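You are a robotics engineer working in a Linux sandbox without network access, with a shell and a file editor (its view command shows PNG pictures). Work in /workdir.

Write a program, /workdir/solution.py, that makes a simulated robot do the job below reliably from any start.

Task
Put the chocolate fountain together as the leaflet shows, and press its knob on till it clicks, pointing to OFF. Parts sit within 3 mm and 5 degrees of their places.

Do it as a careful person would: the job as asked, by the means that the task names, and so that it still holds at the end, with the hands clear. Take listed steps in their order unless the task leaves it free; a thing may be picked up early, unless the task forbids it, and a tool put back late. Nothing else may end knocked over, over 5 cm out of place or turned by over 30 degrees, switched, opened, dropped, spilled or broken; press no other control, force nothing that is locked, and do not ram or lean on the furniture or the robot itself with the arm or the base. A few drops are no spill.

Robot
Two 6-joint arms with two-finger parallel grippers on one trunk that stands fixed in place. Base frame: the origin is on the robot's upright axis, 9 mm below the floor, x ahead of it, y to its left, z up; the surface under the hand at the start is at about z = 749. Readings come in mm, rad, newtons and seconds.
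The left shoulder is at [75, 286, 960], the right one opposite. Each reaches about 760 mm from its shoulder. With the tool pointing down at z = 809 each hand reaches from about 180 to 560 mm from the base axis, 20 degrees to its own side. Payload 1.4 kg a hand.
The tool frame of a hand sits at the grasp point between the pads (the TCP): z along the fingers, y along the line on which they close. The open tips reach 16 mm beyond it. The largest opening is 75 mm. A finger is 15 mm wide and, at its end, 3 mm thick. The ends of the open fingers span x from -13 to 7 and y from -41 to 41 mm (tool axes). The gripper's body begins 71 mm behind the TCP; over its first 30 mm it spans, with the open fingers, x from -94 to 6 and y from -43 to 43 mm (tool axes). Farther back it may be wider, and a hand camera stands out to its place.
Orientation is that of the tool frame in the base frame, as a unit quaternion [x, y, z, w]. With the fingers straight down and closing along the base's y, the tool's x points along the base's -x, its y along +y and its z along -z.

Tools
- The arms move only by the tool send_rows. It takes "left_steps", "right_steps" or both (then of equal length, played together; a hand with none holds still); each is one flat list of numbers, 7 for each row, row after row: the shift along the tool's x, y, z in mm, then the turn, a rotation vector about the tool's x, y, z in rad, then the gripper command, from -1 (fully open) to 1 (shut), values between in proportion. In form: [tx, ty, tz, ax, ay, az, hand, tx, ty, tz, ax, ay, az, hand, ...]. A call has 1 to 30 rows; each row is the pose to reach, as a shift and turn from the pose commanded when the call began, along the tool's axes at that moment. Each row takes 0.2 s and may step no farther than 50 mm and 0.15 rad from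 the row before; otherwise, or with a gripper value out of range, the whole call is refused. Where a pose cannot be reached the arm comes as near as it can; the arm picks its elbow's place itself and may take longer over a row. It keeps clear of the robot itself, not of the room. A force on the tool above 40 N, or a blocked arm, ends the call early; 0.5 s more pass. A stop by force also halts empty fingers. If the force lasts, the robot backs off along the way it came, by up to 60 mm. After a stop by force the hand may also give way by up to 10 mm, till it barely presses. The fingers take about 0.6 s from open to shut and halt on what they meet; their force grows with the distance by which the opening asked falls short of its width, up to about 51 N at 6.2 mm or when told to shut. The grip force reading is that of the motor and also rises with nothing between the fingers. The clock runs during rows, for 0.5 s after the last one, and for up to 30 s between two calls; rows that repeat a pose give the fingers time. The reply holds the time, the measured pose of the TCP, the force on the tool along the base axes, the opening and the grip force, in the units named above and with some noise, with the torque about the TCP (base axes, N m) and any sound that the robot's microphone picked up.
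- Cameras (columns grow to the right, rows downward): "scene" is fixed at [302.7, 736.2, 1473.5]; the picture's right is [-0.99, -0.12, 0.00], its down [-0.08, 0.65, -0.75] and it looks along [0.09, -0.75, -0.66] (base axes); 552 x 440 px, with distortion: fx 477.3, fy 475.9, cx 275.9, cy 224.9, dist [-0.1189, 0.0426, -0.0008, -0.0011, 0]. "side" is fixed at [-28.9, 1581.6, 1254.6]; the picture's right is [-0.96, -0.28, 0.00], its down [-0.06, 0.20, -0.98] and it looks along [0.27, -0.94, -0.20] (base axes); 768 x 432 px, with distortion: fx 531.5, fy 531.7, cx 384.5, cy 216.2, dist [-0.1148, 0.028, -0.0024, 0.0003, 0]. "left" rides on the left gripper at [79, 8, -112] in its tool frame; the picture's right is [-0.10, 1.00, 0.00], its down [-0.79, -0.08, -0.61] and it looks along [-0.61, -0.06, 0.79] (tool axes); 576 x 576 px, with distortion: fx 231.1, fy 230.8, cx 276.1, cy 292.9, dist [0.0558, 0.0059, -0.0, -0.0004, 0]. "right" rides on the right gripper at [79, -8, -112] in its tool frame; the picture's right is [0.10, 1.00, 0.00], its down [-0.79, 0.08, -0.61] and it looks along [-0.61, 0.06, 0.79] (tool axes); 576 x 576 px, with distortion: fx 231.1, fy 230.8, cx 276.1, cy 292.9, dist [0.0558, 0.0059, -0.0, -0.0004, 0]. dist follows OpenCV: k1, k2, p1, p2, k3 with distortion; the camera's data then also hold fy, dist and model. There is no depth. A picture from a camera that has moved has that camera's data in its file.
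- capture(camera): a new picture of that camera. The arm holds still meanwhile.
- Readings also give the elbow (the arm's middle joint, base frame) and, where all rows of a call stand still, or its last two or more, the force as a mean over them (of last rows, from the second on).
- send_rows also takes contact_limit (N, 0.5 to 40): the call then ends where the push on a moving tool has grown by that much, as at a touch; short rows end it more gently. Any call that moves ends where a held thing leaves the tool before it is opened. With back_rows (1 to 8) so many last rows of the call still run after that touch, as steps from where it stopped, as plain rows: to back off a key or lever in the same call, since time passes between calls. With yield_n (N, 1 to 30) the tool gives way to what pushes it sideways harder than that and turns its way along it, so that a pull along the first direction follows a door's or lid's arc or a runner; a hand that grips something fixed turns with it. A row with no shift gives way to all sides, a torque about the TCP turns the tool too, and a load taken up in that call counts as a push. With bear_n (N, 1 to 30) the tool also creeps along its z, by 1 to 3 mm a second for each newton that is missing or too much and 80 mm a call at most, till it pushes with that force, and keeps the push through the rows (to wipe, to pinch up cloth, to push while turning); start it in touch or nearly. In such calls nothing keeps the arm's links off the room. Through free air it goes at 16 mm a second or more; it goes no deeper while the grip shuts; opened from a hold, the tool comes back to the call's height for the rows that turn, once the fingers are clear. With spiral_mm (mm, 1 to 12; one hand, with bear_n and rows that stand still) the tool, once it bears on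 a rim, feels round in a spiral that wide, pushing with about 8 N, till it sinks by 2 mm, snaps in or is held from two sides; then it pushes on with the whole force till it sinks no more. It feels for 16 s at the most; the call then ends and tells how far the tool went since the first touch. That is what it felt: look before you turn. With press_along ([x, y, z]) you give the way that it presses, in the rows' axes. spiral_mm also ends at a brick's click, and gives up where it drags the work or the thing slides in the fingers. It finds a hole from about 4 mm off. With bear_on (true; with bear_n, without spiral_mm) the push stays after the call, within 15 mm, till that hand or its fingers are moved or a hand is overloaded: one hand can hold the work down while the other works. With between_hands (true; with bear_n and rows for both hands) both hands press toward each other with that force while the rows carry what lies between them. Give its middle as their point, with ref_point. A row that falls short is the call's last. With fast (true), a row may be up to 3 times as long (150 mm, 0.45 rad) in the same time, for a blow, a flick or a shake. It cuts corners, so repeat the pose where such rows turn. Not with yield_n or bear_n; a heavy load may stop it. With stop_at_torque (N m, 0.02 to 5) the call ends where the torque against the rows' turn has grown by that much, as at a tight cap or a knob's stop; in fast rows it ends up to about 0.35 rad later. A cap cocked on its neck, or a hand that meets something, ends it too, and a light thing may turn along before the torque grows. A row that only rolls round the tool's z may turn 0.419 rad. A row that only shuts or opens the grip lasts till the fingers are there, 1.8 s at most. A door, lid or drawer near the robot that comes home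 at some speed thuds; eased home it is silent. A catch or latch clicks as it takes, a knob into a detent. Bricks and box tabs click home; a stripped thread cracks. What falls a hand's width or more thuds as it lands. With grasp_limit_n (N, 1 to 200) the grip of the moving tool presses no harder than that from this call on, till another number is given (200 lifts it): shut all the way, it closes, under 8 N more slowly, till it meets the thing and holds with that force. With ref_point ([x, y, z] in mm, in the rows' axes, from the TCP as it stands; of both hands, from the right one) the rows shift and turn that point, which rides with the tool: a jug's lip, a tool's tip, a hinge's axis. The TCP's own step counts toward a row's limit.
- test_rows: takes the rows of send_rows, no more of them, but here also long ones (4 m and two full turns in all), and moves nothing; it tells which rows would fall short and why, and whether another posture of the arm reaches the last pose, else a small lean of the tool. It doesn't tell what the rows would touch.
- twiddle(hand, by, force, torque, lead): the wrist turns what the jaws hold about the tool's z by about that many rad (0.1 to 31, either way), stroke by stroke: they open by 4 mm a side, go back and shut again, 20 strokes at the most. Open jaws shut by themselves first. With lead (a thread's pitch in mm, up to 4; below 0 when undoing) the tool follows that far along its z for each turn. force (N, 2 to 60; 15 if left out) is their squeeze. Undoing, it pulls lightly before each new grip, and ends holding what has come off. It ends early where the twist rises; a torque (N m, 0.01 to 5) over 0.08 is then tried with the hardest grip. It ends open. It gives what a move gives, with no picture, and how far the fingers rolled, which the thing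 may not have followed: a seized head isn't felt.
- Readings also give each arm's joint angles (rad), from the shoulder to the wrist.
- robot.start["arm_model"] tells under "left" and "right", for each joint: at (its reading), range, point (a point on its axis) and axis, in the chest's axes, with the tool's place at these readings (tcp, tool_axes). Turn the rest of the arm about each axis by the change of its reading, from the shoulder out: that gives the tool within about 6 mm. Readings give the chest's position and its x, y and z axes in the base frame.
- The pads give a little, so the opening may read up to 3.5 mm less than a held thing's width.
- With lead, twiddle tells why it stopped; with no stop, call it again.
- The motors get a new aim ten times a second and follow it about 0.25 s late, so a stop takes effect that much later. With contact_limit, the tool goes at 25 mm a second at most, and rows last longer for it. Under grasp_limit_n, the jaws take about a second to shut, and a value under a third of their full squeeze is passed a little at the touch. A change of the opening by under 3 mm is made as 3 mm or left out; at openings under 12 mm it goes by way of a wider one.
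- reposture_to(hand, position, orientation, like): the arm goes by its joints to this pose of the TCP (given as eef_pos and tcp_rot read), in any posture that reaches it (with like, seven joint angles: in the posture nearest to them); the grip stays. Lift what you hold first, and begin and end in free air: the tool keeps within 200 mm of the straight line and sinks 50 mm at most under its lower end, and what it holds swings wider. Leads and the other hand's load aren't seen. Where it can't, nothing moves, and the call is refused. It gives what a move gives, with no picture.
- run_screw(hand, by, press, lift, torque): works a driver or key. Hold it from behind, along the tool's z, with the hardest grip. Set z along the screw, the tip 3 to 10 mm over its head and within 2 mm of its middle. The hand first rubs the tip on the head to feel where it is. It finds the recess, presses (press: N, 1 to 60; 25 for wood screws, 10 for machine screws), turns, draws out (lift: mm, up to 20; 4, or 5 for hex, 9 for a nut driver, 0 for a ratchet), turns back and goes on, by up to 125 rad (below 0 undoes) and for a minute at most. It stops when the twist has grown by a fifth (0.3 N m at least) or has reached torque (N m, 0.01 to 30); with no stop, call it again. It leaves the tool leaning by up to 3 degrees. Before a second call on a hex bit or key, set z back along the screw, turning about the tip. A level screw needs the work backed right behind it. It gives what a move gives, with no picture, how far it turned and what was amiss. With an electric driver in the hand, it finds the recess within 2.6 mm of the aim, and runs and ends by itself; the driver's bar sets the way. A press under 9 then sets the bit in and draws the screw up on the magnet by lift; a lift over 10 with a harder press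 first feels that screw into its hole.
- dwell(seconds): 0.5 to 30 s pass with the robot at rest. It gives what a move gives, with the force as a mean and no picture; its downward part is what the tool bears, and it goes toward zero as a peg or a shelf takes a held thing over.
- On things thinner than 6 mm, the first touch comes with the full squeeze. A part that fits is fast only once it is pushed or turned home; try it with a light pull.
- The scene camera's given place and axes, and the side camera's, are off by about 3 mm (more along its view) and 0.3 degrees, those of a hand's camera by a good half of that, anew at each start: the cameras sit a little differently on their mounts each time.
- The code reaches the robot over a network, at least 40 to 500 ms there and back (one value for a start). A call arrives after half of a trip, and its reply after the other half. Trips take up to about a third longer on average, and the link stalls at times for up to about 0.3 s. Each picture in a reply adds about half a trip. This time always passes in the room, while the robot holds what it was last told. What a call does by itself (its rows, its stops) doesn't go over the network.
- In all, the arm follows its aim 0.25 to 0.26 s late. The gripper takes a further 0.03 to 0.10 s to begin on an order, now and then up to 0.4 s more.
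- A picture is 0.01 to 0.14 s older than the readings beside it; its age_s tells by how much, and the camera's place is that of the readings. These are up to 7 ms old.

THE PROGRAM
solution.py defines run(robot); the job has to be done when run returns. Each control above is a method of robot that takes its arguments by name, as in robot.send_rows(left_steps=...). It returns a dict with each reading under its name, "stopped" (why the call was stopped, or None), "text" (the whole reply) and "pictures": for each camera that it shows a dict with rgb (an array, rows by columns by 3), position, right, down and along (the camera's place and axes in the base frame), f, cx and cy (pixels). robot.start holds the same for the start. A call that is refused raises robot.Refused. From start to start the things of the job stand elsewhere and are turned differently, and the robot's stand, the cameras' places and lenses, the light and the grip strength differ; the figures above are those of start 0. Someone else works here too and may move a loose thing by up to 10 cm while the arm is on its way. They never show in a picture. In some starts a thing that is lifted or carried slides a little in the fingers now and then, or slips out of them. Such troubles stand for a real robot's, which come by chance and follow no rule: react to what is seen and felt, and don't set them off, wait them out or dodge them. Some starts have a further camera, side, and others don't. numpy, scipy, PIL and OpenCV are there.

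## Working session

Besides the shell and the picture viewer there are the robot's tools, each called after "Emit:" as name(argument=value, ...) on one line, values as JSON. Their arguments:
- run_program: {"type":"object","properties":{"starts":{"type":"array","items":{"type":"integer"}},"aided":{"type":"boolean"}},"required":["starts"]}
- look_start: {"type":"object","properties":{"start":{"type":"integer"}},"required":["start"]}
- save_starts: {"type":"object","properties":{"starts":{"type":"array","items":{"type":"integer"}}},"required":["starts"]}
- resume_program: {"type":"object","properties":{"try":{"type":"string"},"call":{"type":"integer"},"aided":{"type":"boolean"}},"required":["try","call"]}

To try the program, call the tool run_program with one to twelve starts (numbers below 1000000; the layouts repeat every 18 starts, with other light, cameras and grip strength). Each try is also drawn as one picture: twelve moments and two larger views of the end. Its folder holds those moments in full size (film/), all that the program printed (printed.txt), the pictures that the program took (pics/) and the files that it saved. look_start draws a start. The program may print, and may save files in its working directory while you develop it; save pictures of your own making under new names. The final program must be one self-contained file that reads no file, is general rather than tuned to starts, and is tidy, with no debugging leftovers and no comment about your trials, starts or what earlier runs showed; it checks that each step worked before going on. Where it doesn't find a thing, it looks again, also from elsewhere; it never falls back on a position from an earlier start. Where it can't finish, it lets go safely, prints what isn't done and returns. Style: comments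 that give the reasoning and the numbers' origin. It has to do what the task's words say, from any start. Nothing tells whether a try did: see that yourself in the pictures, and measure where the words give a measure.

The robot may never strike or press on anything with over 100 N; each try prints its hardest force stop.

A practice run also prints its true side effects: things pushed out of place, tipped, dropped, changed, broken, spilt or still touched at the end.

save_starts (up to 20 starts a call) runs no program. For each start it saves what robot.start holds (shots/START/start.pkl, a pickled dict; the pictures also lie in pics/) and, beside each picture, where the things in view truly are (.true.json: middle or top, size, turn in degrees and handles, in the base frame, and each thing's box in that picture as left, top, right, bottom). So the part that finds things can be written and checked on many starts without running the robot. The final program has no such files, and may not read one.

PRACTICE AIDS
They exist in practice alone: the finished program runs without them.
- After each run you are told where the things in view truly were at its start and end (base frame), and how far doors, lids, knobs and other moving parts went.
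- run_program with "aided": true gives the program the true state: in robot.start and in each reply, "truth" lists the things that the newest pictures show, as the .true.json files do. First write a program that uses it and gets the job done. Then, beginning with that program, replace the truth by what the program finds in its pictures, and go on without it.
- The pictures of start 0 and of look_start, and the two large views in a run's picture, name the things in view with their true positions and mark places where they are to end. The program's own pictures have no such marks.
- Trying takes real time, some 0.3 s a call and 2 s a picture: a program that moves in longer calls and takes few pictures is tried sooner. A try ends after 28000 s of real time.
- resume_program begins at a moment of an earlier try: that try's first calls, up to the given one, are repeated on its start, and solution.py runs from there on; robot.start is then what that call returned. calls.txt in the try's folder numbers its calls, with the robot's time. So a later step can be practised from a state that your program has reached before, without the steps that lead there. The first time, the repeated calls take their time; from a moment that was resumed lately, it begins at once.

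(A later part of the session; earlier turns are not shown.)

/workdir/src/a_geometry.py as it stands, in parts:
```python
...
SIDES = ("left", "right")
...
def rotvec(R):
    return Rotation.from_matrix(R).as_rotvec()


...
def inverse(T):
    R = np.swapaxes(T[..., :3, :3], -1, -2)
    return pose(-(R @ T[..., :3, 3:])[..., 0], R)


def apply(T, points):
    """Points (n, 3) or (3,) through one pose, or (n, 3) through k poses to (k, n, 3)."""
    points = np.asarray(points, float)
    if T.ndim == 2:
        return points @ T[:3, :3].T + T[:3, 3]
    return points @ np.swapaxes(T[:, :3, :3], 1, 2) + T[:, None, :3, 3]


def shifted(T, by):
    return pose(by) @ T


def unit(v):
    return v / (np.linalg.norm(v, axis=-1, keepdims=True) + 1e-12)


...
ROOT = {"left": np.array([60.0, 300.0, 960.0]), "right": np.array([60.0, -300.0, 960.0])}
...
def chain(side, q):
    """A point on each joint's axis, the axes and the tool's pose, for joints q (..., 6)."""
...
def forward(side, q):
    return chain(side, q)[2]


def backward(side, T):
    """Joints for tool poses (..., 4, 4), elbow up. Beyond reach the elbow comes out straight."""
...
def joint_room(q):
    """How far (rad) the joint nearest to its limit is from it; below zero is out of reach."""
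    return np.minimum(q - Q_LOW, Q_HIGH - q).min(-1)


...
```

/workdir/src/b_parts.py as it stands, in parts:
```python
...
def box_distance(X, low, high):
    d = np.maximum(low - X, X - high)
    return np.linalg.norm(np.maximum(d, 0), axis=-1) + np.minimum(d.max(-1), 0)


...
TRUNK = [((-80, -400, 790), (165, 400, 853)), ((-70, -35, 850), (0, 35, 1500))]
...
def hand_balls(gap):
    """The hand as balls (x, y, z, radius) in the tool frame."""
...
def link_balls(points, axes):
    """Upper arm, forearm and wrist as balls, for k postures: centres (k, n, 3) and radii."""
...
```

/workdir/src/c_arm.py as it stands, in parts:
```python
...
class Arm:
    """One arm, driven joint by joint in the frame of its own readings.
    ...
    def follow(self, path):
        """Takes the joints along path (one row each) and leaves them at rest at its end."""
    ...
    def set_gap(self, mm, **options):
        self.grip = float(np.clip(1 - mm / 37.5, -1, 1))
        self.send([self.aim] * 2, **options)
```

```bash
cd /workdir && cat dev/build.py dev/hooks.py dev/stub.py dev/trace.py dev/lib.py dev/dry.py dev/show.py dev/resurvey.py dev/pr; ls; ls tmp | head -80; ls -d runs/* try* 2>/dev/null | head -50
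```

```text
import sys,glob
# python3 dev/build.py [extra files...]  -> solution.py
mods=sorted(glob.glob('/workdir/src/*.py'))
def text(extra=()): return '\n\n\n'.join(open(f).read().strip('\n') for f in mods+list(extra))+'\n'
if __name__=='__main__':
    t=text(sys.argv[1:]);compile(t,'solution.py','exec');open('/workdir/solution.py','w').write(t);print(t.count('\n'),'lines')


# ======== dev hooks
import pickle, time, traceback
np.set_printoptions(precision=1,suppress=True,linewidth=190)
LOG=[];SNAP=[];STATE={}
class Spy:
    def __init__(s,r): s.r=r;s.start=r.start;s.Refused=r.Refused;s.n=0;s.last=r.start;s.truth=r.start.get('truth');s.t=0;LOG.append(('start',r.start))
    def __getattr__(s,name):
        if name.startswith('__'): raise AttributeError(name)
        def f(**kw):
            s.n+=1;out=getattr(s.r,name)(**kw)
            if name=='capture': LOG.append(('cap',kw['camera'],out,s.n));s.truth=out.get('truth')
            elif name!='test_rows':
                LOG.append(('go',name,kw,s.n,out));s.last=out;s.t=out.get('clock',s.t)
                extra=[l for l in out['text'].split('\n') if not l.startswith(('left_','right_','chest','clock')) and 'joints allow' not in l and 'mean' not in l]
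                if extra or out['stopped']: print('   [call',s.n,name,extra,out['stopped'],']')
            for t in out.get('truth') or ():
                n=TN.get(t['name']);job=s.__dict__.get('job')
                if n and job:
                    c=np.array(t['centre']);was=s.__dict__.setdefault('was',{})
                    if job.world.parent.get(n) in SIDES: was.pop(n,None);continue
                    if n in was and np.linalg.norm(c-was[n])>4: print('   ** MOVED at call',s.n,n,was[n],'->',c,'tilt',t['tilt'])
                    was[n]=c
            return out
        return f
def save(): pickle.dump(LOG,open('log.pkl','wb'));pickle.dump(SNAP,open('snap.pkl','wb'));pickle.dump(STATE,open('state.pkl','wb'))
def freeze(job):
    w={k:copy.deepcopy(v) for k,v in job.world.__dict__.items() if k!='arms'}
    a={s:{k:copy.deepcopy(v) for k,v in A.__dict__.items() if k not in('robot','reply')} for s,A in job.arms.items()}
    j={k:copy.deepcopy(v) for k,v in job.__dict__.items() if k not in('robot','arms','world')}
    return w,a,j
def thaw(job,st):
    job.world.__dict__.update(copy.deepcopy(st[0]));job.__dict__.update(copy.deepcopy(st[2]))
    for s in SIDES: job.arms[s].__dict__.update(copy.deepcopy(st[1][s]))
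def blank_job(robot):
    job=Job.__new__(Job);job.robot=robot;job.arms={s:Arm.__new__(Arm) for s in SIDES}
    for A in job.arms.values(): A.robot=robot;A.reply=getattr(robot,'start',None)
    job.world=World.__new__(World);job.world.arms=job.arms;return job
def sn(n): return ''.join(p[:2] for p in n.split()) if ' ' in n else n[:5]
TN={'fountain base':'base','fountain basin':'basin','long column tube':'long tube','medium column tube':'medium tube','short column tube':'short tube','large fountain tier':'large tier','medium fountain tier':'medium tier','small fountain tier':'small tier','fountain crown':'crown','drying peg':'peg','fountain knob':'knob','fountain auger':'auger'}
def true_poses(things):
    W={}
    for t in things:
        if t['name'] in TN:
            n=TN[t['name']];c=np.array(t['centre'],float);c[2]=t['foot_top_z'][0];y=np.radians(t['yaw'])
            if n=='base': W[n]=pose(c+40*level(y+np.pi/2),turn(2,y-np.pi/2));W['shaft']=W[n]@SHAFT_ON_BASE
            else: W[n]=pose(c,turn(2,y+np.pi/2))
    if 'auger' in W and 'peg' not in W: W['peg']=shifted(W['auger'],-10*UP)
    return W
def shot_truth(i):
    import glob,json
    return true_poses([t for f in glob.glob(f'/workdir/shots/{i}/pics/*.true.json') for t in json.load(open(f))['things']])
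class StubArm:
    def __init__(s,q): s.q=q;s.gap=75
class Stub:
    def __init__(s,W,cal=None,arms=None):
        s.W=W;s.table=W['base'][2,3];s.cal=cal or {k:np.zeros(21) for k in SIDES}
        s.arms=arms or {k:StubArm(PARK) for k in SIDES}
        P=[(-80,400),(-80,-400),(160,400),(160,-400)]
        for n,T in W.items(): P+=list(apply(T,SHAPES[n].skin)[:,:2])
        P+=list(apply(W['base'],[(160,36,0),(160,-36,0)])[:,:2])
        s.F=ConvexHull(P).equations;s.F2=ConvexHull(P[4:]).equations
    def mount(s,side): return pose((80,8.5,-113.2),rotation((-.4965,-.5476,1.6021))) if side=='left' else pose((77.7,-7.9,-113.1),rotation((-.5335,-.4838,1.4158)))
    unseen=0
    def where(s,n): return pose(s.table*UP) if n=='table' else s.W[n]
    def poses(s): return s.W
    def held_by(s,p): return []
    def fence(s): return s.F
    def patch(s): return s.F2
    def G(s,side): x=s.cal[side];return pose(ROOT[side]+x[15:18],rotation(x[12:15]))@pose(-ROOT[side])
    def dq(s,side,q): x=s.cal[side];return x[:6]+np.r_[0,x[18:21],0,0]*joint_loads(side,q,Arm.EMPTY)
    def links(s,side,q):
        p,a,T=chain(side,q+s.dq(side,q));G=s.G(side);return apply(G,p),a@G[:3,:3].T,G@T
    def tool(s,side,q): return s.links(side,q)[2]
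    def joints(s,side,T):
        t=backward(side,inverse(s.G(side))@T);q=t-s.cal[side][:6]
        for _ in range(2): q=t-s.dq(side,q)
        return q
STACK={'basin':(75,70),'auger':(97,45),'long tube':(79,222),'large tier':(129,175),'medium tube':(165,138),'medium tier':(195,109),'short tube':(227,77),'small tier':(245,59),'crown':(273,31)}

CAL0={'left':np.array([-0.0051, 0.0008, 0.0195, -0.0822, -0.0377, 0.004, -0.0003, -0.0001, -0.0001, -0.3141, -0.0052, 0.2565, 0.0002, -0.0173, -0.0008, -16.0637, -2.3244, 3.5176, 0.0011, -0.0014, 0.0099]),
'right':np.array([0.0045, 0.0003, 0.0021, 0.0093, 0.0246, 0.0069, -0.0006, 0.0001, 0.0002, 0.7459, -0.1403, -1.1667, 0.0039, -0.0159, 0.0007, 1.9736, 2.1114, -3.2904, 0.0008, 0.0, 0.0068])}

class FakeRobot:
    def __init__(s,start): s.start=start
def draw(view,sc=1.5,names=None,extra=None,label=''):
    im=cv2.resize((view.image[:,:,::-1]**2*255).astype(np.uint8),None,fx=sc,fy=sc,interpolation=cv2.INTER_CUBIC);eye=view.eye();cov=view.covers()
    for n,T in list(cov[2].items())+(extra or []):
        for u in view.outline(n,T,eye,cov)[1]: cv2.circle(im,tuple(np.round(((u+.5)*sc-.5)*8).astype(int)),7,(255,0,255),-1,cv2.LINE_AA,3)
    im=np.ascontiguousarray(im[::-1,::-1]) if view.camera in SIDES else im
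    cv2.putText(im,str(label),(5,22),0,.7,(0,0,255),2);return im
def _wrap(cls,name,after=None,before=None):
    f=getattr(cls,name)
    def g(self,*a,**k):
        if before: before(self,*a,**k)
        r=f(self,*a,**k)
        if after: after(self,r,*a,**k)
        return r
    setattr(cls,name,g)
def _p(job,*a): print(f'{job.robot.n:4d} {job.robot.t:5.0f}s',*a)
def _errs(job,names=None):
    if not job.robot.truth: return ''
    out=[];w=job.world;E={}
    for t in job.robot.truth:
        n=TN.get(t['name'])
        if n in w.parent:
            T=w.where(n);c=apply(T,(40*(n=='base'),0,SHAPES[n].height/2));E[n]=c-t['centre']
    if not E: return ''
    m=np.median(list(E.values()),0)
    return ' |'+''.join(f' {sn(n)}{(e-m).round()}' for n,e in E.items() if np.abs(e-m).max()>(3.5 if w.parent[n]=='table' else 2))
def _before_look(job,cam,*a,**k): job.robot.pre=freeze(job)
def _after_look(job,v,cam,*a,**k):
    post=freeze(job);post[0].pop('P');job.robot.pre[0]['P']=job.robot.pre[0]['P'].astype(np.float64)
    SNAP.append((job.robot.n,cam,job.robot.pre,post))
    _p(job,f'look#{len(SNAP)-1}',cam,' '.join(f'{sn(n)}:{a*100:.0f}/{b}' for n,(a,b) in v.seen.items() if b>=20),_errs(job))
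_wrap(Job,'look',_after_look,_before_look)
def _after_ease(job,r,side,*a,**k):
    A=job.arms[side];h=job.world.held_by(side);x=''
    if h and h[0] in STEPS and STEPS[h[0]][0] in job.world.parent:
        d=inverse(seat(job.world,h[0]))@job.world.where(h[0])
        if np.hypot(*d[:2,3])<30: x=f'rel {d[:3,3]} lean {lean(d):.1f}'+(f' yaw {np.degrees(heading(d[:,0])):.1f}' if h[0]=='knob' else '')
    _p(job,'  ease',side,r,x,'trim',(1000*A.trim).round(),'F',A.force)
_wrap(Job,'ease',_after_ease)
def _mark(tag):
    def f(o,*a,**k):
        job=getattr(o,'job',o);c=(o.name,o.side,vars(o.grasp),a) if job is not o else a
        STATE[job.robot.n]=STATE.get(job.robot.n) or (*freeze(job),tag,c)
        _p(job,tag.upper(),*((o.name,o.side,f'p{o.grasp.pitch} y{o.grasp.yaw} w{o.grasp.width}') if job is not o else a),f'cpu {time.process_time():.0f}')
    return f
for _n in('survey','find_again'): _wrap(Job,_n,None,_mark(_n))
for _n in('fit','take','set_down','press'): _wrap(Carry,_n,None,_mark(_n))
_asm=assemble
def assemble(job,name): _mark('assemble')(job,name);job.robot.job=job;return _asm(job,name)
_wrap(Arm,'set_gap',lambda A,r,mm,**k:print(f'{A.robot.n:4d}          gap',mm,'->',A.gap))
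_find=TableMap.find
def _f(self,names,*a,**k):
    r=list(_find(self,names,*a,**k));print('      find',' '.join(f'{sn(n)}:{s:.2f}@{T[0,3]:.0f},{T[1,3]:.0f}' for s,n,T in r));return r
TableMap.find=_f
_ti=Trouble.__init__
def _t(self,*a): print('   !! Trouble',*a);_ti(self,*a)
Trouble.__init__=_t
_run=run
def run(robot):
    robot=Spy(robot);np.set_printoptions(precision=1,suppress=True,linewidth=190)
    try: (globals().get('main') or _run)(robot)
    except Exception: print(traceback.format_exc())
    print('END',robot.n,robot.t,'cpu',time.process_time());save();print('\n'*3000)
import os;os.environ["OMP_NUM_THREADS"]=os.environ["OPENBLAS_NUM_THREADS"]="1"
import glob,sys
sys.path.insert(0,'/workdir/dev')
for _f in sorted(glob.glob('/workdir/src/*.py'))+['/workdir/dev/hooks.py','/workdir/dev/stub.py']: exec(compile(open(_f).read(),_f,'exec'))
from sheet import grid,pics,up
LAYOUTS=list(range(18))+[25,29,36,43,50,56,65,79,82]
import json,os
class Run:
    def __init__(s,name):
        d=glob.glob(f'/workdir/runs/{name}')[0];s.d=d;s.log=pickle.load(open(d+'/log.pkl','rb'));s.snap=pickle.load(open(d+'/snap.pkl','rb'));s.state=pickle.load(open(d+'/state.pkl','rb'))
        s.caps={e[3]:e for e in s.log if e[0]=='cap'};s.start=s.log[0][1]
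    def job(s,st):
        j=blank_job(FakeRobot(s.start));thaw(j,st);return j
    def view(s,k,post=True):
        n,cam,pre,po=s.snap[k];j=s.job(pre)
        if post: thaw(j,po)
        return View(j.world,cam,s.caps[n][2]['pictures'][cam])
    def truth(s,k): return s.caps[s.snap[k][0]][2].get('truth')
def crop(v,point,half=70,sc=4,dots=True,label=''):
    eye=v.eye();c=v.project(np.array([point],float),eye)[0];M=np.array([[sc,0,-(c[0]-half)*sc],[0,sc,-(c[1]-half)*sc]])
    im=cv2.warpAffine((v.image[:,:,::-1]**1.6*255).astype(np.uint8),M,(int(2*half*sc),)*2,flags=cv2.INTER_CUBIC);cov=v.covers()
    for n,T in cov[2].items() if dots else ():
        for u in v.outline(n,T,eye,cov)[1]: cv2.circle(im,tuple(np.round((M@np.r_[u,1])*8).astype(int)),9,(255,0,255),-1,cv2.LINE_AA,3)
    im=np.ascontiguousarray(im[::-1,::-1]) if v.camera in SIDES else im
    cv2.putText(im,str(label),(5,22),0,.7,(0,0,255),2);return im
exec(open('/workdir/dev/lib.py').read())
# kinematic dry run with a perfect arm and no pictures: python3 dev/dry.py [starts]
import io,contextlib,collections
def send(s,aims,**k):
    aims=np.array(aims);s.robot.t+=len(aims)*.2+.8;s.aim=aims[-1];q=s.aim.copy()
    for _ in range(3): q=q+s.aim-s.resting(q)
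    s.q=np.clip(q,Q_LOW,Q_HIGH);s.gap=max((1-s.grip)*37.5,s.robot.width)
    if np.abs(s.push).max()>.03: s.clicks+=1
Arm.send=send
def one(i):
    st=pickle.load(open(f'/workdir/shots/{i}/start.pkl','rb'));R=FakeRobot(st);R.t=0;R.width=0;job=Job(R);w=job.world;W=shot_truth(i);out=[];t=time.time()
    w.x[w.slot['table']][2]=W['base'][2,3]-740
    for s in SIDES: w.x[w.slot[s+' root']][4]=-.016
    class V: pass
    def look(cam,*a,**k):
        v=V();v.seen=collections.defaultdict(lambda:(.8,100),{n:(.8,100) for n in w.parts()});v.absorb=lambda *a,**k:v.seen;v.camera=cam;return v
    def discover(views,names,*a,**k):
        for n in names: job.stand(n,W[n],1)
    job.look=look;job.discover=discover
    ci=Carry.__init__
    def init(s,job,name,side,grasp): ci(s,job,name,side,grasp);R.width=grasp.width;out.append(f'{sn(name)}:{side[0]}{grasp.pitch}'+(f'w{grasp.width}y{grasp.yaw}' if name=='knob' else ''))
    Carry.__init__=init
    Trouble.__init__=lambda s,*a:out.append('!'+a[0].replace('the ','').replace(' hand has no free','').replace('there is ','')+'!')
    with contextlib.redirect_stdout(io.StringIO()):
        try:
            job.survey()
            for n in STEPS: assemble(job,n)
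        except Trouble as e: out.append('FAILED at '+'/'.join(f'{f.name}:{f.lineno}' for f in traceback.extract_tb(e.__traceback__)[1:]));pickle.dump(freeze(job),open(f'/workdir/tmp/dry{i}.pkl','wb'))
        except Exception: out.append(traceback.format_exc())
    keep=[o for k,o in enumerate(out) if any(p[0] in '!FT' for p in out[k:k+2]) or o[:4]=='knob' or sum(p[:4]==o[:4] for p in out)>1]
    return f"{i} {' '.join(keep)} {R.t:.0f}s cpu {time.time()-t:.0f}"
if __name__=='__main__':
    from multiprocessing import Pool
    with Pool(2,maxtasksperchild=1) as p:
        for r in p.imap(one,[int(a) for a in sys.argv[1:]] or LAYOUTS): print(r,flush=True)
exec(open('/workdir/dev/lib.py').read())
# python3 dev/show.py RUNDIR scale ncol k[:part[:half]] ...
R=Run(sys.argv[1]);sc=float(sys.argv[2]);ims=[]
for a in sys.argv[4:]:
    a=a.split(':');v=R.view(int(a[0]))
    if len(a)>1:
        n=a[1].replace('_',' ');half=int(a[2]) if len(a)>2 else 70
        ims.append(crop(v,apply(v.world.where(n),UP*SHAPES[n].height/2),half,sc*70/half,len(a)<4,a[0]))
    else: ims.append(draw(v,sc,label=a[0]))
grid(ims,int(sys.argv[3]))
exec(open('/workdir/dev/lib.py').read())
cv2.setNumThreads(1)
def one(d):
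    R=Run(d);job=Job(FakeRobot(R.start));k=[0];out=[];t=time.time()
    def look_down(point,sides=None,distance=380):
        n,cam,pre,po=R.snap[k[0]]
        if n>sorted(R.state)[1]: return []
        k[0]+=1
        for s in SIDES: job.arms[s].__dict__.update(copy.deepcopy(pre[1][s]))
        job.robot.capture=lambda camera:R.caps[n][2]
        V.append(job.look(cam,0.2));return V[-1:]
    V=[];job.look_down=look_down;job.park=lambda *s:0
    try: job.survey()
    except Trouble as e: out.append(str(e))
    W=true_poses(R.start['truth']) if 'truth' in R.start else {};w=job.world
    for e in R.caps.values():
        if e[3]<=sorted(R.state)[1] and 'truth' in e[2]: W.update(true_poses(e[2]['truth']))
    N=[n for n in W if n in w.parent and n!='shaft']
    if N:
        A=np.array([w.where(n)[:3,3] for n in N]);B=np.array([W[n][:3,3] for n in N]);a=(A-A.mean(0))[:,:2]@[1,1j];b=(B-B.mean(0))[:,:2]@[1,1j];c=np.vdot(b,a)/np.vdot(b,b)
        out.append(f'off {A.mean(0)-B.mean(0)} scale {1000*(abs(c)-1):.1f} turn {1000*np.angle(c):.1f} resid {np.abs(a-c*b).max():.1f} yaw '+' '.join(f"{np.degrees(wrap(heading(w.where(n)[:,0])-heading(W[n][:,0])-np.angle(c))):.1f}" for n in('base','knob') if n in N))
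    out.append('shares '+' '.join(f'{100*np.average([a for a,n in v.seen.values()],weights=[n for a,n in v.seen.values()]):.0f}' for v in V if v.seen)+f' {time.time()-t:.0f}s')
    return d+' '+' '.join(out)
if __name__=='__main__':
    from multiprocessing import Pool
    D=[os.path.basename(d) for a in sys.argv[1:] for d in sorted(glob.glob(f'/workdir/runs/{a}'))]
    with Pool(2,maxtasksperchild=1) as p:
        for r in p.imap(one,D): print(r)
#!/bin/bash
# dev/pr RUNDIR N [width]: last N lines before the traceback/end
grep -v '^$' /workdir/runs/$1/printed.txt | sed '/^Traceback/,$d' | tail -$2 | cut -c1-${3:-150}
dev
pics
runs
shots
solution.py
src
start0
tmp
a.png
b.png
calls.pkl
cmp.py
e10.py
e11.py
e12.py
e8.py
e9.py
k.py
leaf.py
pk.py
pl.py
poses004.pkl
r1.py
r2.py
r3.py
r4.py
r5.py
r6.py
scenes0.png
scenes1.png
t1.py
t2.py
tab.py
v.py
runs/002_start5
runs/003_start0
runs/004_start0
runs/005_start0
runs/006_start0
runs/007_start0
runs/014_start0
runs/015_start0
runs/015_start1
runs/015_start3
runs/016_start4
runs/016_start8
runs/017_start0
runs/017_start1
runs/017_start2
runs/018_start1
runs/018_start3
runs/018_start4
runs/018_start6
runs/018_start7
runs/018_start8
runs/019_start2
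```

```bash
cd /workdir && ls runs/018_start1 runs/018_start1/film | head -40; cat tmp/r6.py; cat tmp/pk.py; cat tmp/pl.py; dev/pr 019_start2 60 200
```

```text
runs/018_start1:
calls.txt
film
film.png
log.pkl
pics
printed.txt
snap.pkl
solution.py
state.pkl

runs/018_start1/film:
00_0s.png
01_29s.png
02_91s.png
03_145s.png
04_183s.png
05_237s.png
06_306s.png
07_377s.png
08_472s.png
09_660s.png
10_822s.png
11_1015s.png
exec(open('/workdir/dev/lib.py').read())
import re,collections
P=pickle.load(open('/workdir/runs/019_start2/probe.pkl','rb'))
print(collections.Counter(re.sub(r'[-\d.]+','#',t)[:120] for _,_,t in P).most_common(5))
B=hand_balls(75);ok=[];bad=[]
def feat(side,q):
    p,a,T=chain(side,q);ce,ra=link_balls(p,a);X=np.concatenate([apply(T,B[:,:3]),ce[:,-3:]],1);r=np.r_[B[:,3],ra[-3:]]
    ped=(np.linalg.norm(np.maximum(X-ROOT[side],[-np.inf,-np.inf,0]),axis=2)-r)
    sh,al=p[:,1:2],unit(p[:,2:3]-p[:,1:2]);up=(np.linalg.norm(X-sh-al*np.clip(((X-sh)*al).sum(2,keepdims=True),0,264),axis=2)-r)
    sh,al=p[:,2:3],unit(p[:,3:4]-p[:,2:3]);fo=(np.linalg.norm(X-sh-al*np.clip(((X-sh)*al).sum(2,keepdims=True),0,252),axis=2)-r)[:,:-3]
    return np.c_[ped.min(1),ped.argmin(1)-len(B),up.min(1),up.argmin(1)-len(B),fo.min(1),unfolded(side,q),X[np.arange(len(q)),ped.argmin(1),2],q]
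for side,Q,t in P:
    m=re.search(r'rows? (\d+)',t) if 'short' in t or 'out of reach' in t else None;k=int(m[1])-1 if m else 30;F=feat(side,Q)
    ok+=list(F[:k])
    if m: bad.append(F[k])
ok=np.array(ok);bad=np.array(bad);print(len(ok),len(bad));print(bad[np.argsort(-np.minimum(bad[:,0],bad[:,2]))][:22])
print('bad pct',np.percentile(np.minimum(bad[:,0],bad[:,2]),[10,50,90]),'ok min',np.percentile(ok[:,[0,2,4]],[0,1,5],axis=0))
print(feat('right',np.array([[-.2,.1,2.6,.5,.7,1.8]])))
exec(open('/workdir/dev/lib.py').read())
def G(p,x,floor,w,gap,yaw):
    a=np.radians(p);low=max(5.5*np.sin(a),-5.5*np.sin(a))+5*np.cos(a)
    return Grasp(p,np.array([x,0,floor+low]),(2,0,11),w,gap,yaw=yaw)
for i in LAYOUTS:
    W=shot_truth(i);dz=733-W['base'][2,3];W={n:shifted(T,dz*UP) for n,T in W.items()};w=Stub(W)
    for A in w.arms.values(): A.q=PARK
    for n in STACK: W[n]=shifted(W['base'],STACK[n][0]*UP)
    seat=W['base']@pose((124,0,32),turn(2,np.pi));k=W.pop('knob');out=[]
    fam={'A':[(G(p,x,10,12,20,0),(p,x)) for p in range(10,66,5) for x in(0,-7)],
         'B':[(G(p,x,10,12,20,np.pi),(p,x)) for p in range(-50,5,5) for x in(0,-7)],
         'C':[(G(p,0,10,30,36,y),(p,round(np.degrees(y)))) for p in range(-50,66,5) for y in(np.pi/2,-np.pi/2)],
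         'D':[(G(p,0,1,32,38,y),(p,round(np.degrees(y)))) for p in range(-40,56,5) for y in np.radians(np.arange(-180,180,15))]}
    for f,g in fam.items():
        best=(-99,)
        for side in SIDES:
            T=np.array([seat@a.hold for a,_ in g]);room=Room(w,side,g[0][0].gap,without=['base','shaft'])
            q=w.joints(side,T);q2=w.joints(side,shifted(T,12*UP));c=np.minimum(room.clearance(q),room.clearance(q2));c[(joint_room(q)<.06)|~unfolded(side,q)]=-99
            best=max(best,(round(c.max()),side[0],g[c.argmax()][1]))
        out.append(f'{f}{best}'.replace("'",'').replace(' ',''))
    print(i,seat[:2,3].round(),round(np.degrees(heading(seat[:,0]))),*out,'knob',k[:2,3],round(np.degrees(heading(k[:,0]))))
exec(open('/workdir/dev/lib.py').read())
def one(i):
    w=Stub(shot_truth(i));out=[];t=time.time()
    for n in list(STACK)+['knob']:
        if n=='knob': seat=w.W['base']@pose((124,0,32),turn(2,np.pi));rise=14
        else: seat=shifted(w.W['base'],STACK[n][0]*UP);rise=STACK[n][1]
        try:
            for k in range(3):
                (side,g,a,b),spot=plan_carry(w,n,seat,rise)
                c=best_move(n,rate(w,n,w.W[n],55),rate(w,n,seat,rise) if spot is None else rate(w,n,spot,55))[0]
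                if c>9 or k or spot is not None or n=='knob': out.append(f"{sn(n)}:{side[0]}{g.pitch}"+(f'w{g.width}y{g.yaw}' if n=='knob' else '')+f"/{c:.0f}"+('' if spot is None else f'>{spot[0,3]:.0f},{spot[1,3]:.0f}'))
                if spot is None: break
                w.W[n]=spot
        except Trouble: out.append(sn(n)+':NONE')
        w.W[n]=seat
    return f"{i} {' '.join(out)} {time.time()-t:.0f}s"
from multiprocessing import Pool
with Pool(2) as p:
    for r in p.imap(one,[int(a) for a in sys.argv[1:]] or LAYOUTS): print(r)
```

View /workdir/start0/pics/000_scene.png

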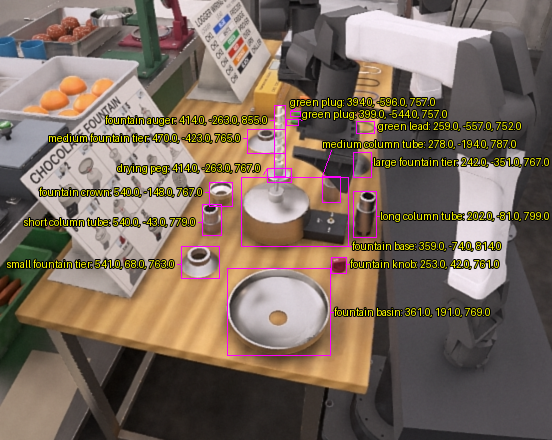

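View /workdir/runs/018_start1/film.png

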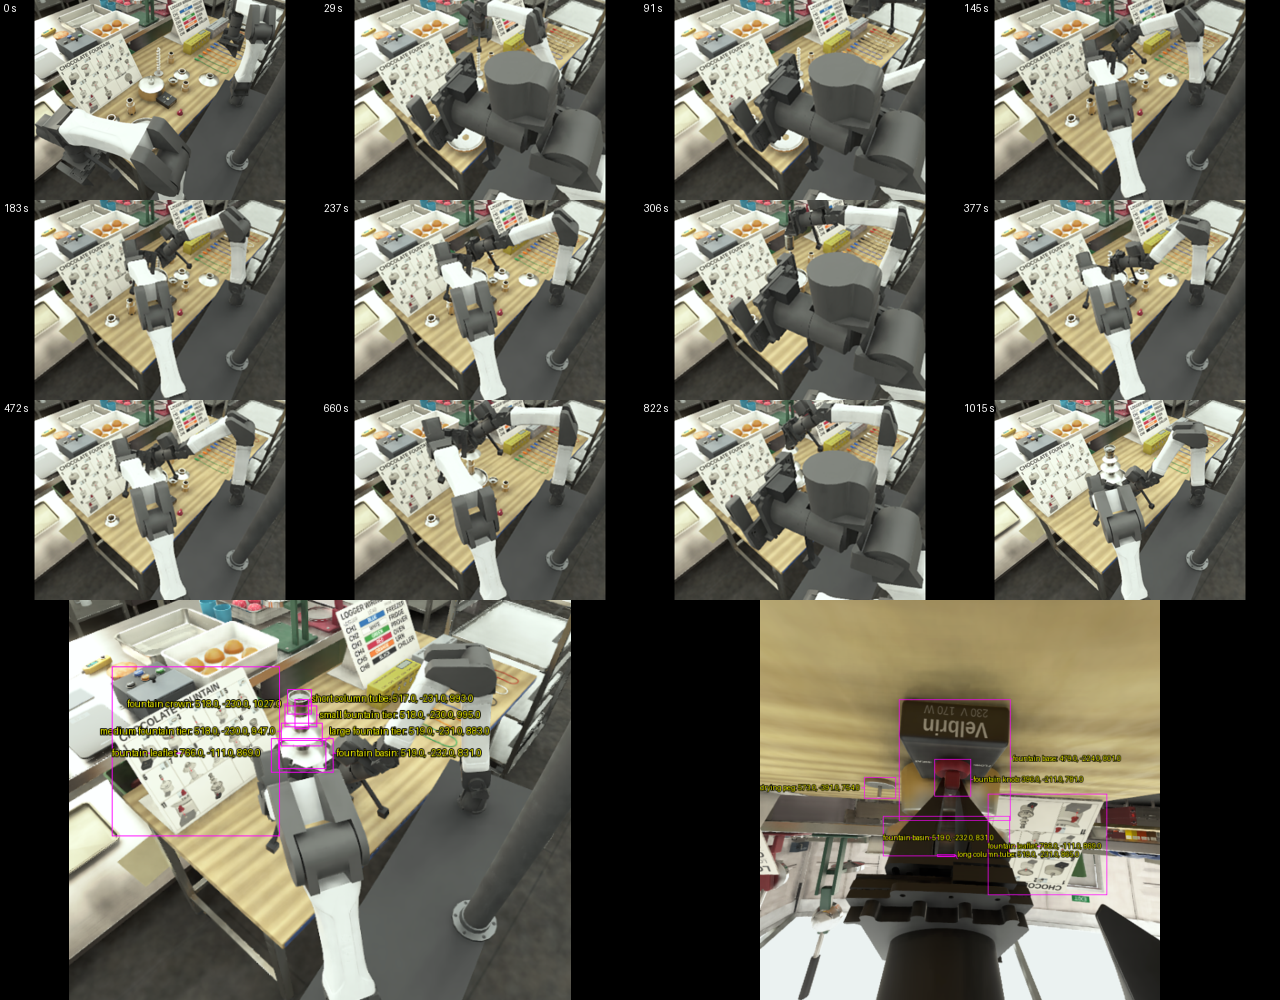

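```bash
cd /workdir && dev/pr 018_start1 75 190
```

```text
 265   787s look#87 right smti:94/146  |
 267   790s look#88 right smti:92/168  |
 268   798s   ease right [1.  0.3 3.8]  trim [ 0. -4.  1. -1.  1. -1.] F [-2.4 -0.9  0.3]
 269   802s   ease right [0.6 0.4 2.4]  trim [ 0. -6. -1.  3.  1. -2.] F [ 0.9  0.7 -1.1]
 270   807s   ease right [-0.3 -0.6  0.3]  trim [ 0. -8.  2.  1.  1. -0.] F [-2.5 -2.2  0.4]
 271          gap 0 -> 44.5
 273   811s look#89 right smti:81/168  |
 273   811s FIT small tier right p50 y0.0 w46 cpu 104
 275   822s   ease right [-0.3 -0.2 -1.1] rel [-0.   0.9 51.4] lean 0.1 trim [ 0. -1.  2. -0.  1.  1.] F [ 0.4  0.  -1.1]
 277   828s look#90 right meti:63/76 shtu:87/70 smti:81/166  |
 278   828s look#91 left meti:69/60 shtu:57/69 smti:71/73  |
 279   833s   ease right [ 0.4 -0.7  0.1] rel [-0.7  0.6 35.1] lean 0.2 trim [ 0. -1.  2. -0.  1.  1.] F [2.1 0.9 0.3]
 280   833s look#92 right meti:69/87 shtu:91/67 smti:81/166  |
 281   833s look#93 left meti:69/59 shtu:65/46 smti:66/72  |
 282   839s   ease right [-0.2 -0.7  0.1] rel [-0.   0.7 21.1] lean 0.2 trim [ 0. -1.  2. -0.  1.  1.] F [ 0.   0.7 -1. ]
 283   844s   ease right [0.4 0.7 0.8] rel [-0.3 -0.7  0.8] lean 0.1 trim [ 0. -1.  2. -0.  1.  1.] F [1.6 1.  0. ]
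 284   846s   ease right [0.4 0.3 2.5] rel [-0.4 -0.3  0.5] lean 0.3 trim [ 0. -1.  2. -0.  1.  1.] F [-1.4  0.8 -0.7]
 285   846s look#94 right basin:100/24 lati:68/24 meti:50/113 shtu:58/61 smti:69/109  | smti[ 2.  0. -1.]
 286   846s look#95 left meti:58/60 smti:88/61  |
 288          gap 75 -> 74.5
 290   853s look#96 right basin:100/32 lati:66/28 meti:69/95 shtu:86/45 smti:74/120  |
 291   853s look#97 left meti:60/60 shtu:63/38 smti:90/80  |
 292   860s ASSEMBLE crown cpu 107
 293   864s TAKE crown right p50 y0.0 w56 cpu 107
 294          gap 75 -> 74.5
 296   871s look#98 right base:69/96 peg:68/48 basin:61/40 lati:67/27 crown:72/158  |
 298   874s look#99 right base:49/83 peg:70/51 basin:31/27 crown:77/194  |
 299   881s   ease right [-0.2 -0.5  0.4]  trim [-1. -2.  3. -4.  1.  2.] F [-1.8 -0.3 -1.3]
 300          gap 0 -> 54.6
 302   886s look#100 right base:57/97 peg:72/52 basin:50/52 lati:73/45 crown:80/187  |
 302   886s FIT crown right p50 y0.0 w56 cpu 108
 304   897s   ease right [1.1 0.1 1.2] rel [-1.4  0.3 25.5] lean 0.2 trim [ 0.  2. -4.  1.  1.  0.] F [ 1.1 -0.7  0.4]
 306   902s look#101 right meti:65/44 shtu:87/50 smti:77/134 crown:72/185  |
 307   902s look#102 left meti:59/54 shtu:68/37 smti:85/81 crown:63/52  |
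 308   908s   ease right [-0.9 -0.3 -0.8] rel [ 0.6  1.  23.6] lean 0.2 trim [ 0.  2. -3.  3.  0.  0.] F [ 1.2 -0.3  0.2]
 309   911s   ease right [-0.6 -0.4  0.8] rel [ 0.4  0.5 19.8] lean 0.1 trim [ 0.  2. -3.  3.  0.  0.] F [2.2 0.1 1.1]
 310   911s look#103 right meti:60/53 shtu:85/42 smti:79/136 crown:74/185  |
 311   911s look#104 left meti:61/54 shtu:49/34 smti:84/81 crown:52/49  |
 312   916s   ease right [-1.   0.2  0.2] rel [ 1.  -0.   5.2] lean 0.1 trim [ 0.  2. -3.  3.  0.  0.] F [-0.2  0.1 -1.7]
 313   920s   ease right [-0.1  0.3  0.2] rel [ 0.1 -0.2  0.2] lean 0.1 trim [ 0.  2. -3.  3.  0.  0.] F [-0.4  0.2  0.3]
 314   922s   ease right [0.2 0.6 2.1] rel [-0.1 -0.7  0.1] lean 0.4 trim [ 0.  2. -3.  3.  0.  0.] F [-1.9 -1.  -1.4]
 315   922s look#105 right meti:54/80 smti:72/116 crown:63/185  |
 316   922s look#106 left meti:57/54 smti:79/68 crown:74/45  |
 318          gap 75 -> 74.9
 320   928s look#107 right basin:100/22 meti:68/80 smti:77/97 crown:83/137  |
 321   928s look#108 left meti:57/54 smti:82/68 crown:80/92  |
 322   935s ASSEMBLE knob cpu 111
 323   939s TAKE knob right p45 y0 w12 cpu 111
 324          gap 42 -> 41.7
 327   947s look#109 right base:49/73 basin:32/23 knob:61/69  |
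 329   950s look#110 right base:56/45 shaft:75/20 knob:55/81  |
 330   957s   ease right [ 0.  -0.7 -0.6]  trim [ 0.  1. -0.  0.  3.  2.] F [ 0.5 -0.6 -0.6]
 331          gap 0 -> 10.9
 333   961s look#111 right base:47/41 knob:56/73  |
 333   961s FIT knob right p45 y0 w12 cpu 112
 338   974s look#112 right base:52/106 peg:66/32 basin:48/98 knob:54/75  |
 339   974s look#113 left base:49/132 basin:74/169 lati:56/65 meti:44/25 knob:61/34  |
 341   986s   ease right [-0.7 -0.4  0.4] rel [-0.5 -0.5 16.4] lean 0.2 yaw -0.1 trim [-1. -3.  0.  3. -1.  1.] F [-1.7 -0.4 -0.1]
 342   986s look#114 right base:49/118 peg:78/35 basin:23/42 knob:60/75  |
 343   986s look#115 left base:53/130 basin:77/169 lati:59/65 meti:52/25 knob:62/35  |
 344   992s   ease right [ 0.4  0.2 -0.3] rel [ 0.4  0.3 15.7] lean 0.1 yaw -0.3 trim [ 0. -1. -2.  4. -2.  0.] F [ 1.1  1.7 -1. ]
 345   995s   ease right [0.3 0.1 0.3] rel [ 0.3  0.1 13.3] lean 0.1 yaw -0.4 trim [ 0. -1. -2.  4. -2.  0.] F [ 0.4  0.1 -1. ]
 346   995s look#116 right base:46/119 peg:70/35 basin:37/43 knob:65/75  |
 347   995s look#117 left base:49/127 basin:77/169 lati:58/65 meti:52/25 knob:53/35  |
 348  1000s   ease right [-0.1 -0.1  2. ] rel [-0.1 -0.1  2. ] lean 0.3 yaw -0.6 trim [ 0. -1. -2.  4. -2.  0.] F [-2.1 -1.   3. ]
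 349  1003s   ease right [-0.  -0.2  1.9] rel [-0.  -0.2  1.9] lean 0.3 yaw -0.7 trim [ 0. -1. -2.  4. -2.  0.] F [-3.2  0.5  3. ]
 349  1003s PRESS knob right p45 y0 w12 cpu 114
press 3 [-1.4 -1.2  3.7] [-0.9  1.1 -0.4  0.1  0.1  0.1] [ 3.1 -0.1  0.7  1.7 -1.2  2.2] 10.9
press 6 [-0.6  0.6  5.4] [-1.5  0.9 -1.   0.2  0.3  0. ] [ 1.6  0.7  0.1  4.8 -3.4  4.3] 10.9
press 9 [-0.7  0.3  8.4] [-2.3  0.7 -1.7  0.1  0.6  0.1] [ 1.4  1.4 -0.7  9.6 -4.9  4.6] 10.9
press 12 [-0.8  0.3  9. ] [-4.   0.8 -3.1  0.2  1.   0.2] [ 1.6  3.   0.4 13.5 -8.3  5.6] 10.9
   [call 354 send_rows ['heard: snap'] None ]
press 15 [ 0.   1.  12.2] [-4.7  1.6 -4.8  0.2  1.2  0.2] [ 3.2  9.3 -0.4 12.3 -9.8  7.9] 10.9
   [call 355 send_rows ["right hand out of reach, approached as far as the arm can: row 1 (row 1: the arm would meet the robot's body; short by 5.0 mm and 0.017 rad)"] None ]
   !! Trouble the right arm was stopped: out of reach
```

```bash
cd /workdir && python3 tmp/r6.py; cat tmp/e12.py
```

```text
[('every row is in reach', 186), ("left hand would fall short: row # (row #: the arm would meet the robot's body; short by # mm and # rad; no clear posture", 16), ("right hand would fall short: row #, # (row #: the arm would meet the robot's body; short by # mm and # rad; no clear pos", 16), ("right hand would fall short: row #, #, #, #, # (row #: the arm would meet the robot's body; short by # mm and # rad; no ", 15), ("left hand would fall short: row #, # (row #: the arm would meet the robot's body; short by # mm and # rad; no clear post", 12)]
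9500 154
[[ 429.5    0.   210.2    0.    40.8    1.  1339.2   -0.1    0.1    1.2   -0.5    1.1    1.9]
 [ 355.5    0.   209.6    2.    40.8    1.  1198.5    0.2    0.2    1.7   -1.2    1.1    1.9]
 [ 376.     0.   208.1    2.    41.     1.  1167.2   -0.1    0.4    1.6   -1.3   -1.2   -1.9]
 [  67.6  -33.    61.6  -33.    39.1    1.   928.4   -0.6   -0.3    2.8    1.     0.9   -1.9]
 [  61.6   -3.    64.2   -2.    41.2    0.   905.5    0.9    0.6    2.5    0.6   -1.2   -0.1]
 [  71.3  -38.    57.9  -38.    37.8    1.   936.3   -0.4   -0.2    2.5    1.3    0.7   -1.3]
 [  73.9  -39.    56.8  -39.    37.     1.   952.6   -0.5   -0.6    2.6    1.1   -0.6    1.8]
 [  71.3  -40.    56.3  -40.    38.5    1.   954.5    0.2   -0.5    2.6    1.3    0.8   -1. ]
 [  74.   -38.    56.1  -38.    36.2    1.   947.2    0.5   -0.4    2.5    1.1    0.4   -1.8]
 [  71.8  -39.    55.8  -39.    37.2    1.   943.4   -0.2    0.2    2.4    1.4   -0.7    1.2]
 [  65.   -47.    55.4  -27.    39.4    1.   944.9   -0.7   -0.4    2.7    1.3   -1.     0.6]
 [  74.1  -39.    55.   -39.    37.     1.   955.3   -0.3   -0.2    2.5    1.3   -0.6    1.3]
 [  66.8  -38.    54.6  -33.    39.1    1.   960.9   -0.6   -0.3    2.6    1.4    0.9   -1.3]
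 [  65.9  -56.    53.8  -40.    36.9    1.   926.8   -0.4    0.2    2.5    1.4    0.6   -1. ]
 [  71.9  -38.    53.5  -38.    36.     1.   987.7    0.6   -0.7    2.4    1.3    0.4   -1.5]
 [  74.4  -56.    52.8  -56.    34.7    1.   992.2    0.6   -0.2    2.3    1.5    0.2   -2. ]
 [  69.9  -57.    52.5  -43.    36.3    1.   937.1    0.2    0.     2.4    1.5   -0.6    0.8]
 [  58.7  -39.    52.   -37.    38.4    1.   915.9    0.4   -0.7    2.8    1.1   -0.8    1.3]
 [  69.   -38.    51.9  -38.    37.4    1.   946.9   -0.6   -0.1    2.5    1.4    0.7   -1.1]
 [  66.   -57.    51.5  -39.    36.6    1.   935.1    0.8    0.1    2.4    1.4   -0.6    1.2]
 [  70.3  -56.    51.4  -58.    35.6    1.   945.9   -0.5    0.     2.4    1.4    0.3   -1.4]
 [  67.7  -57.    50.7  -57.    35.1    1.   996.8    0.5   -0.6    2.4    1.4   -0.2    1.7]]
bad pct [34.5 43.5 52.7] ok min [[26.  29.  34.3]
 [54.4 42.7 35. ]
 [67.3 49.5 35.4]]
[[147.9 -55.  135.7   0.   37.8   1.  841.7  -0.2   0.1   2.6   0.5   0.7   1.8]]
def run(robot):
    import re
    rng=np.random.default_rng(1);out=[];B=hand_balls(75)
    for side in SIDES:
        A=Arm(robot,side);mid=np.array([0,0.2,1.7,0.6,0,0]);A.follow(np.linspace(A.q,mid,10)[1:])
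        def model(q):
            p,a,T=chain(side,q);ce,ra=link_balls(p,a);X=np.concatenate([apply(T,B[:,:3]),ce[:,-3:]],1);r=np.r_[B[:,3],ra[-3:]]
            ped=(np.linalg.norm(np.maximum(X-ROOT[side],[-np.inf,-np.inf,0]),axis=2)-r).min(1)
            sh,al=p[:,1:2],unit(p[:,2:3]-p[:,1:2]);up=(np.linalg.norm(X-sh-al*np.clip(((X-sh)*al).sum(2,keepdims=True),0,264),axis=2)-r).min(1)
            return (box_distance(X,*np.array(TRUNK[0]))-r).min(1),ped,up
        n=0
        while n<170:
            a=rng.uniform([-.9,-.5,1.6,-1.2,-1.4,-2],[.9,.8,3,1.5,1.4,2])
            if n%5==4:
                a=rng.uniform([-.3,0,1.,-.8,-.8,-2],[.3,.5,1.8,.8,.8,2]);b=a.copy();b[3:5]=rng.choice([-1,1],2)*rng.uniform([.6,1.2],1.5)
            else: b=np.clip(a+rng.normal(size=6)*[.05,.15,.15,.2,.2,.2],Q_LOW+.02,Q_HIGH-.02)
            Q=np.vstack([np.linspace(mid,a,9)[1:],np.linspace(a,b,23)[1:]]);t,ped,up=model(Q)
            if t.min()<15 or min(ped[:8].min(),up[:8].min())<105 or (n%5!=4 and min(ped[-1],up[-1])>45): continue
            S=inverse(forward(side,A.aim))@forward(side,Q);n+=1
            try: r=robot.test_rows(**{side+'_steps':np.c_[S[:,:3,3],rotvec(S[:,:3,:3]),-np.ones(30)].ravel().tolist()})
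            except robot.Refused as e: print(e);continue
            out.append((side,Q,r['text']))
    pickle.dump(out,open('probe.pkl','wb'));print('\n'*3000)
```

```bash
cd /workdir && cat > tmp/e13.py <<'EOF'
def run(robot):
    rng=np.random.default_rng(2);out=[]
    for side in SIDES:
        A=Arm(robot,side);mid=np.array([0,0.2,1.7,0.6,0,0]);A.follow(np.linspace(A.q,mid,10)[1:])
        n=0
        while n<240:
            gap=(75,12)[n>=120]
            if abs(A.gap-gap)>5: A.set_gap(gap);A.set_gap(gap)
            B=hand_balls(gap)
            def model(q):
                p,a,T=chain(side,q);ce,ra=link_balls(p,a);X=np.concatenate([apply(T,B[:,:3]),ce[:,-3:]],1);r=np.r_[B[:,3],ra[-3:]]
                ped=(np.linalg.norm(np.maximum(X-ROOT[side],[-np.inf,-np.inf,0]),axis=2)-r).min(1)
                sh,al=p[:,1:2],unit(p[:,2:3]-p[:,1:2]);up=(np.linalg.norm(X-sh-al*np.clip(((X-sh)*al).sum(2,keepdims=True),0,264),axis=2)-r).min(1)
                return (box_distance(X,*np.array(TRUNK[0]))-r).min(1),ped,up
            a=rng.uniform([-1.5,0,1.3,-.8,-1,-1.75],[1.5,1.3,2.9,1.3,1,1.75])
            T=forward(side,a);t,ped,up=model(a[None])
            if not(25<t[0]<40 and 640<T[2,3]<860 and T[0,3]>170): continue
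            d=unit(np.array([-1,0,-rng.uniform(0,1.)]))
            Q=np.vstack([np.linspace(mid,backward(side,shifted(T,(60,0,120))),6)[1:],backward(side,shifted(T,(30,0,50))),backward(side,shifted(T,np.linspace(0,58,24)[:,None]*d))])
            t,ped,up=model(Q)
            if t[:7].min()<22 or min(ped.min(),up.min())<85 or t[-1]>-10 or joint_room(Q).min()<.03: continue
            S=inverse(forward(side,A.aim))@forward(side,Q);n+=1
            try: r=robot.test_rows(**{side+'_steps':np.c_[S[:,:3,3],rotvec(S[:,:3,:3]),A.grip*np.ones(30)].ravel().tolist()})
            except robot.Refused as e: print(e);continue
            out.append((side,gap,Q,r['text']))
    pickle.dump(out,open('probe.pkl','wb'));print('\n'*3000)
EOF
python3 dev/build.py dev/hooks.py dev/stub.py tmp/e13.py
```

```text
1620 lines
```

Emit:
run_program(starts=[2], aided=true)

```text
start 2: the program ran to its end; ended at 189 s after 486 calls; force stops 0; side effects: none; picture: runs/020_start2/film.png
truly, at the start (base frame, mm): fountain base middle [418.0, -2.0, 795.0], turned 99.0 degrees; fountain basin middle [293.0, 198.0, 750.0], turned -75.0 degrees; long column tube middle [492.0, 156.0, 780.0], turned 101.0 degrees; large fountain tier middle [372.0, -357.0, 748.0], turned 10.0 degrees; medium column tube middle [367.0, -144.0, 768.0], turned -81.0 degrees; medium fountain tier middle [527.0, -219.0, 746.0], turned -139.0 degrees; short column tube middle [600.0, -10.0, 760.0], turned -100.0 degrees; small fountain tier middle [512.0, 269.0, 744.0], turned 41.0 degrees; fountain crown middle [584.0, 137.0, 748.0], turned -71.0 degrees; fountain auger middle [686.0, -250.0, 836.0], turned -67.0 degrees; fountain knob middle [294.0, -187.0, 742.0], turned -67.0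 degrees
truly, at the end (base frame, mm): fountain base middle [418.0, -2.0, 795.0], turned 99.0 degrees; fountain basin middle [293.0, 198.0, 750.0], turned -75.0 degrees; long column tube middle [492.0, 156.0, 780.0], turned 101.0 degrees; large fountain tier middle [372.0, -357.0, 748.0], turned 10.0 degrees; medium column tube middle [367.0, -144.0, 768.0], turned -81.0 degrees; medium fountain tier middle [527.0, -219.0, 746.0], turned -139.0 degrees; short column tube middle [600.0, -10.0, 760.0], turned -100.0 degrees; small fountain tier middle [512.0, 269.0, 744.0], turned 41.0 degrees; fountain crown middle [584.0, 137.0, 748.0], turned -71.0 degrees; fountain auger middle [686.0, -250.0, 836.0], turned -67.0 degrees; fountain knob middle [294.0, -187.0, 742.0], turned -67.0 degrees; green plug middle [594.0, -463.0, 738.0], turned -79.0 degrees; drying peg middle [686.0, -250.0, 748.0], turned -67.0 degrees; green lead middle [464.0, -516.0, 733.0]; fountain leaflet middle [754.0, 146.0, 863.0], turned -77.0 degrees; green plug middle [604.0, -514.0, 738.0], turned -79.0 degrees
```

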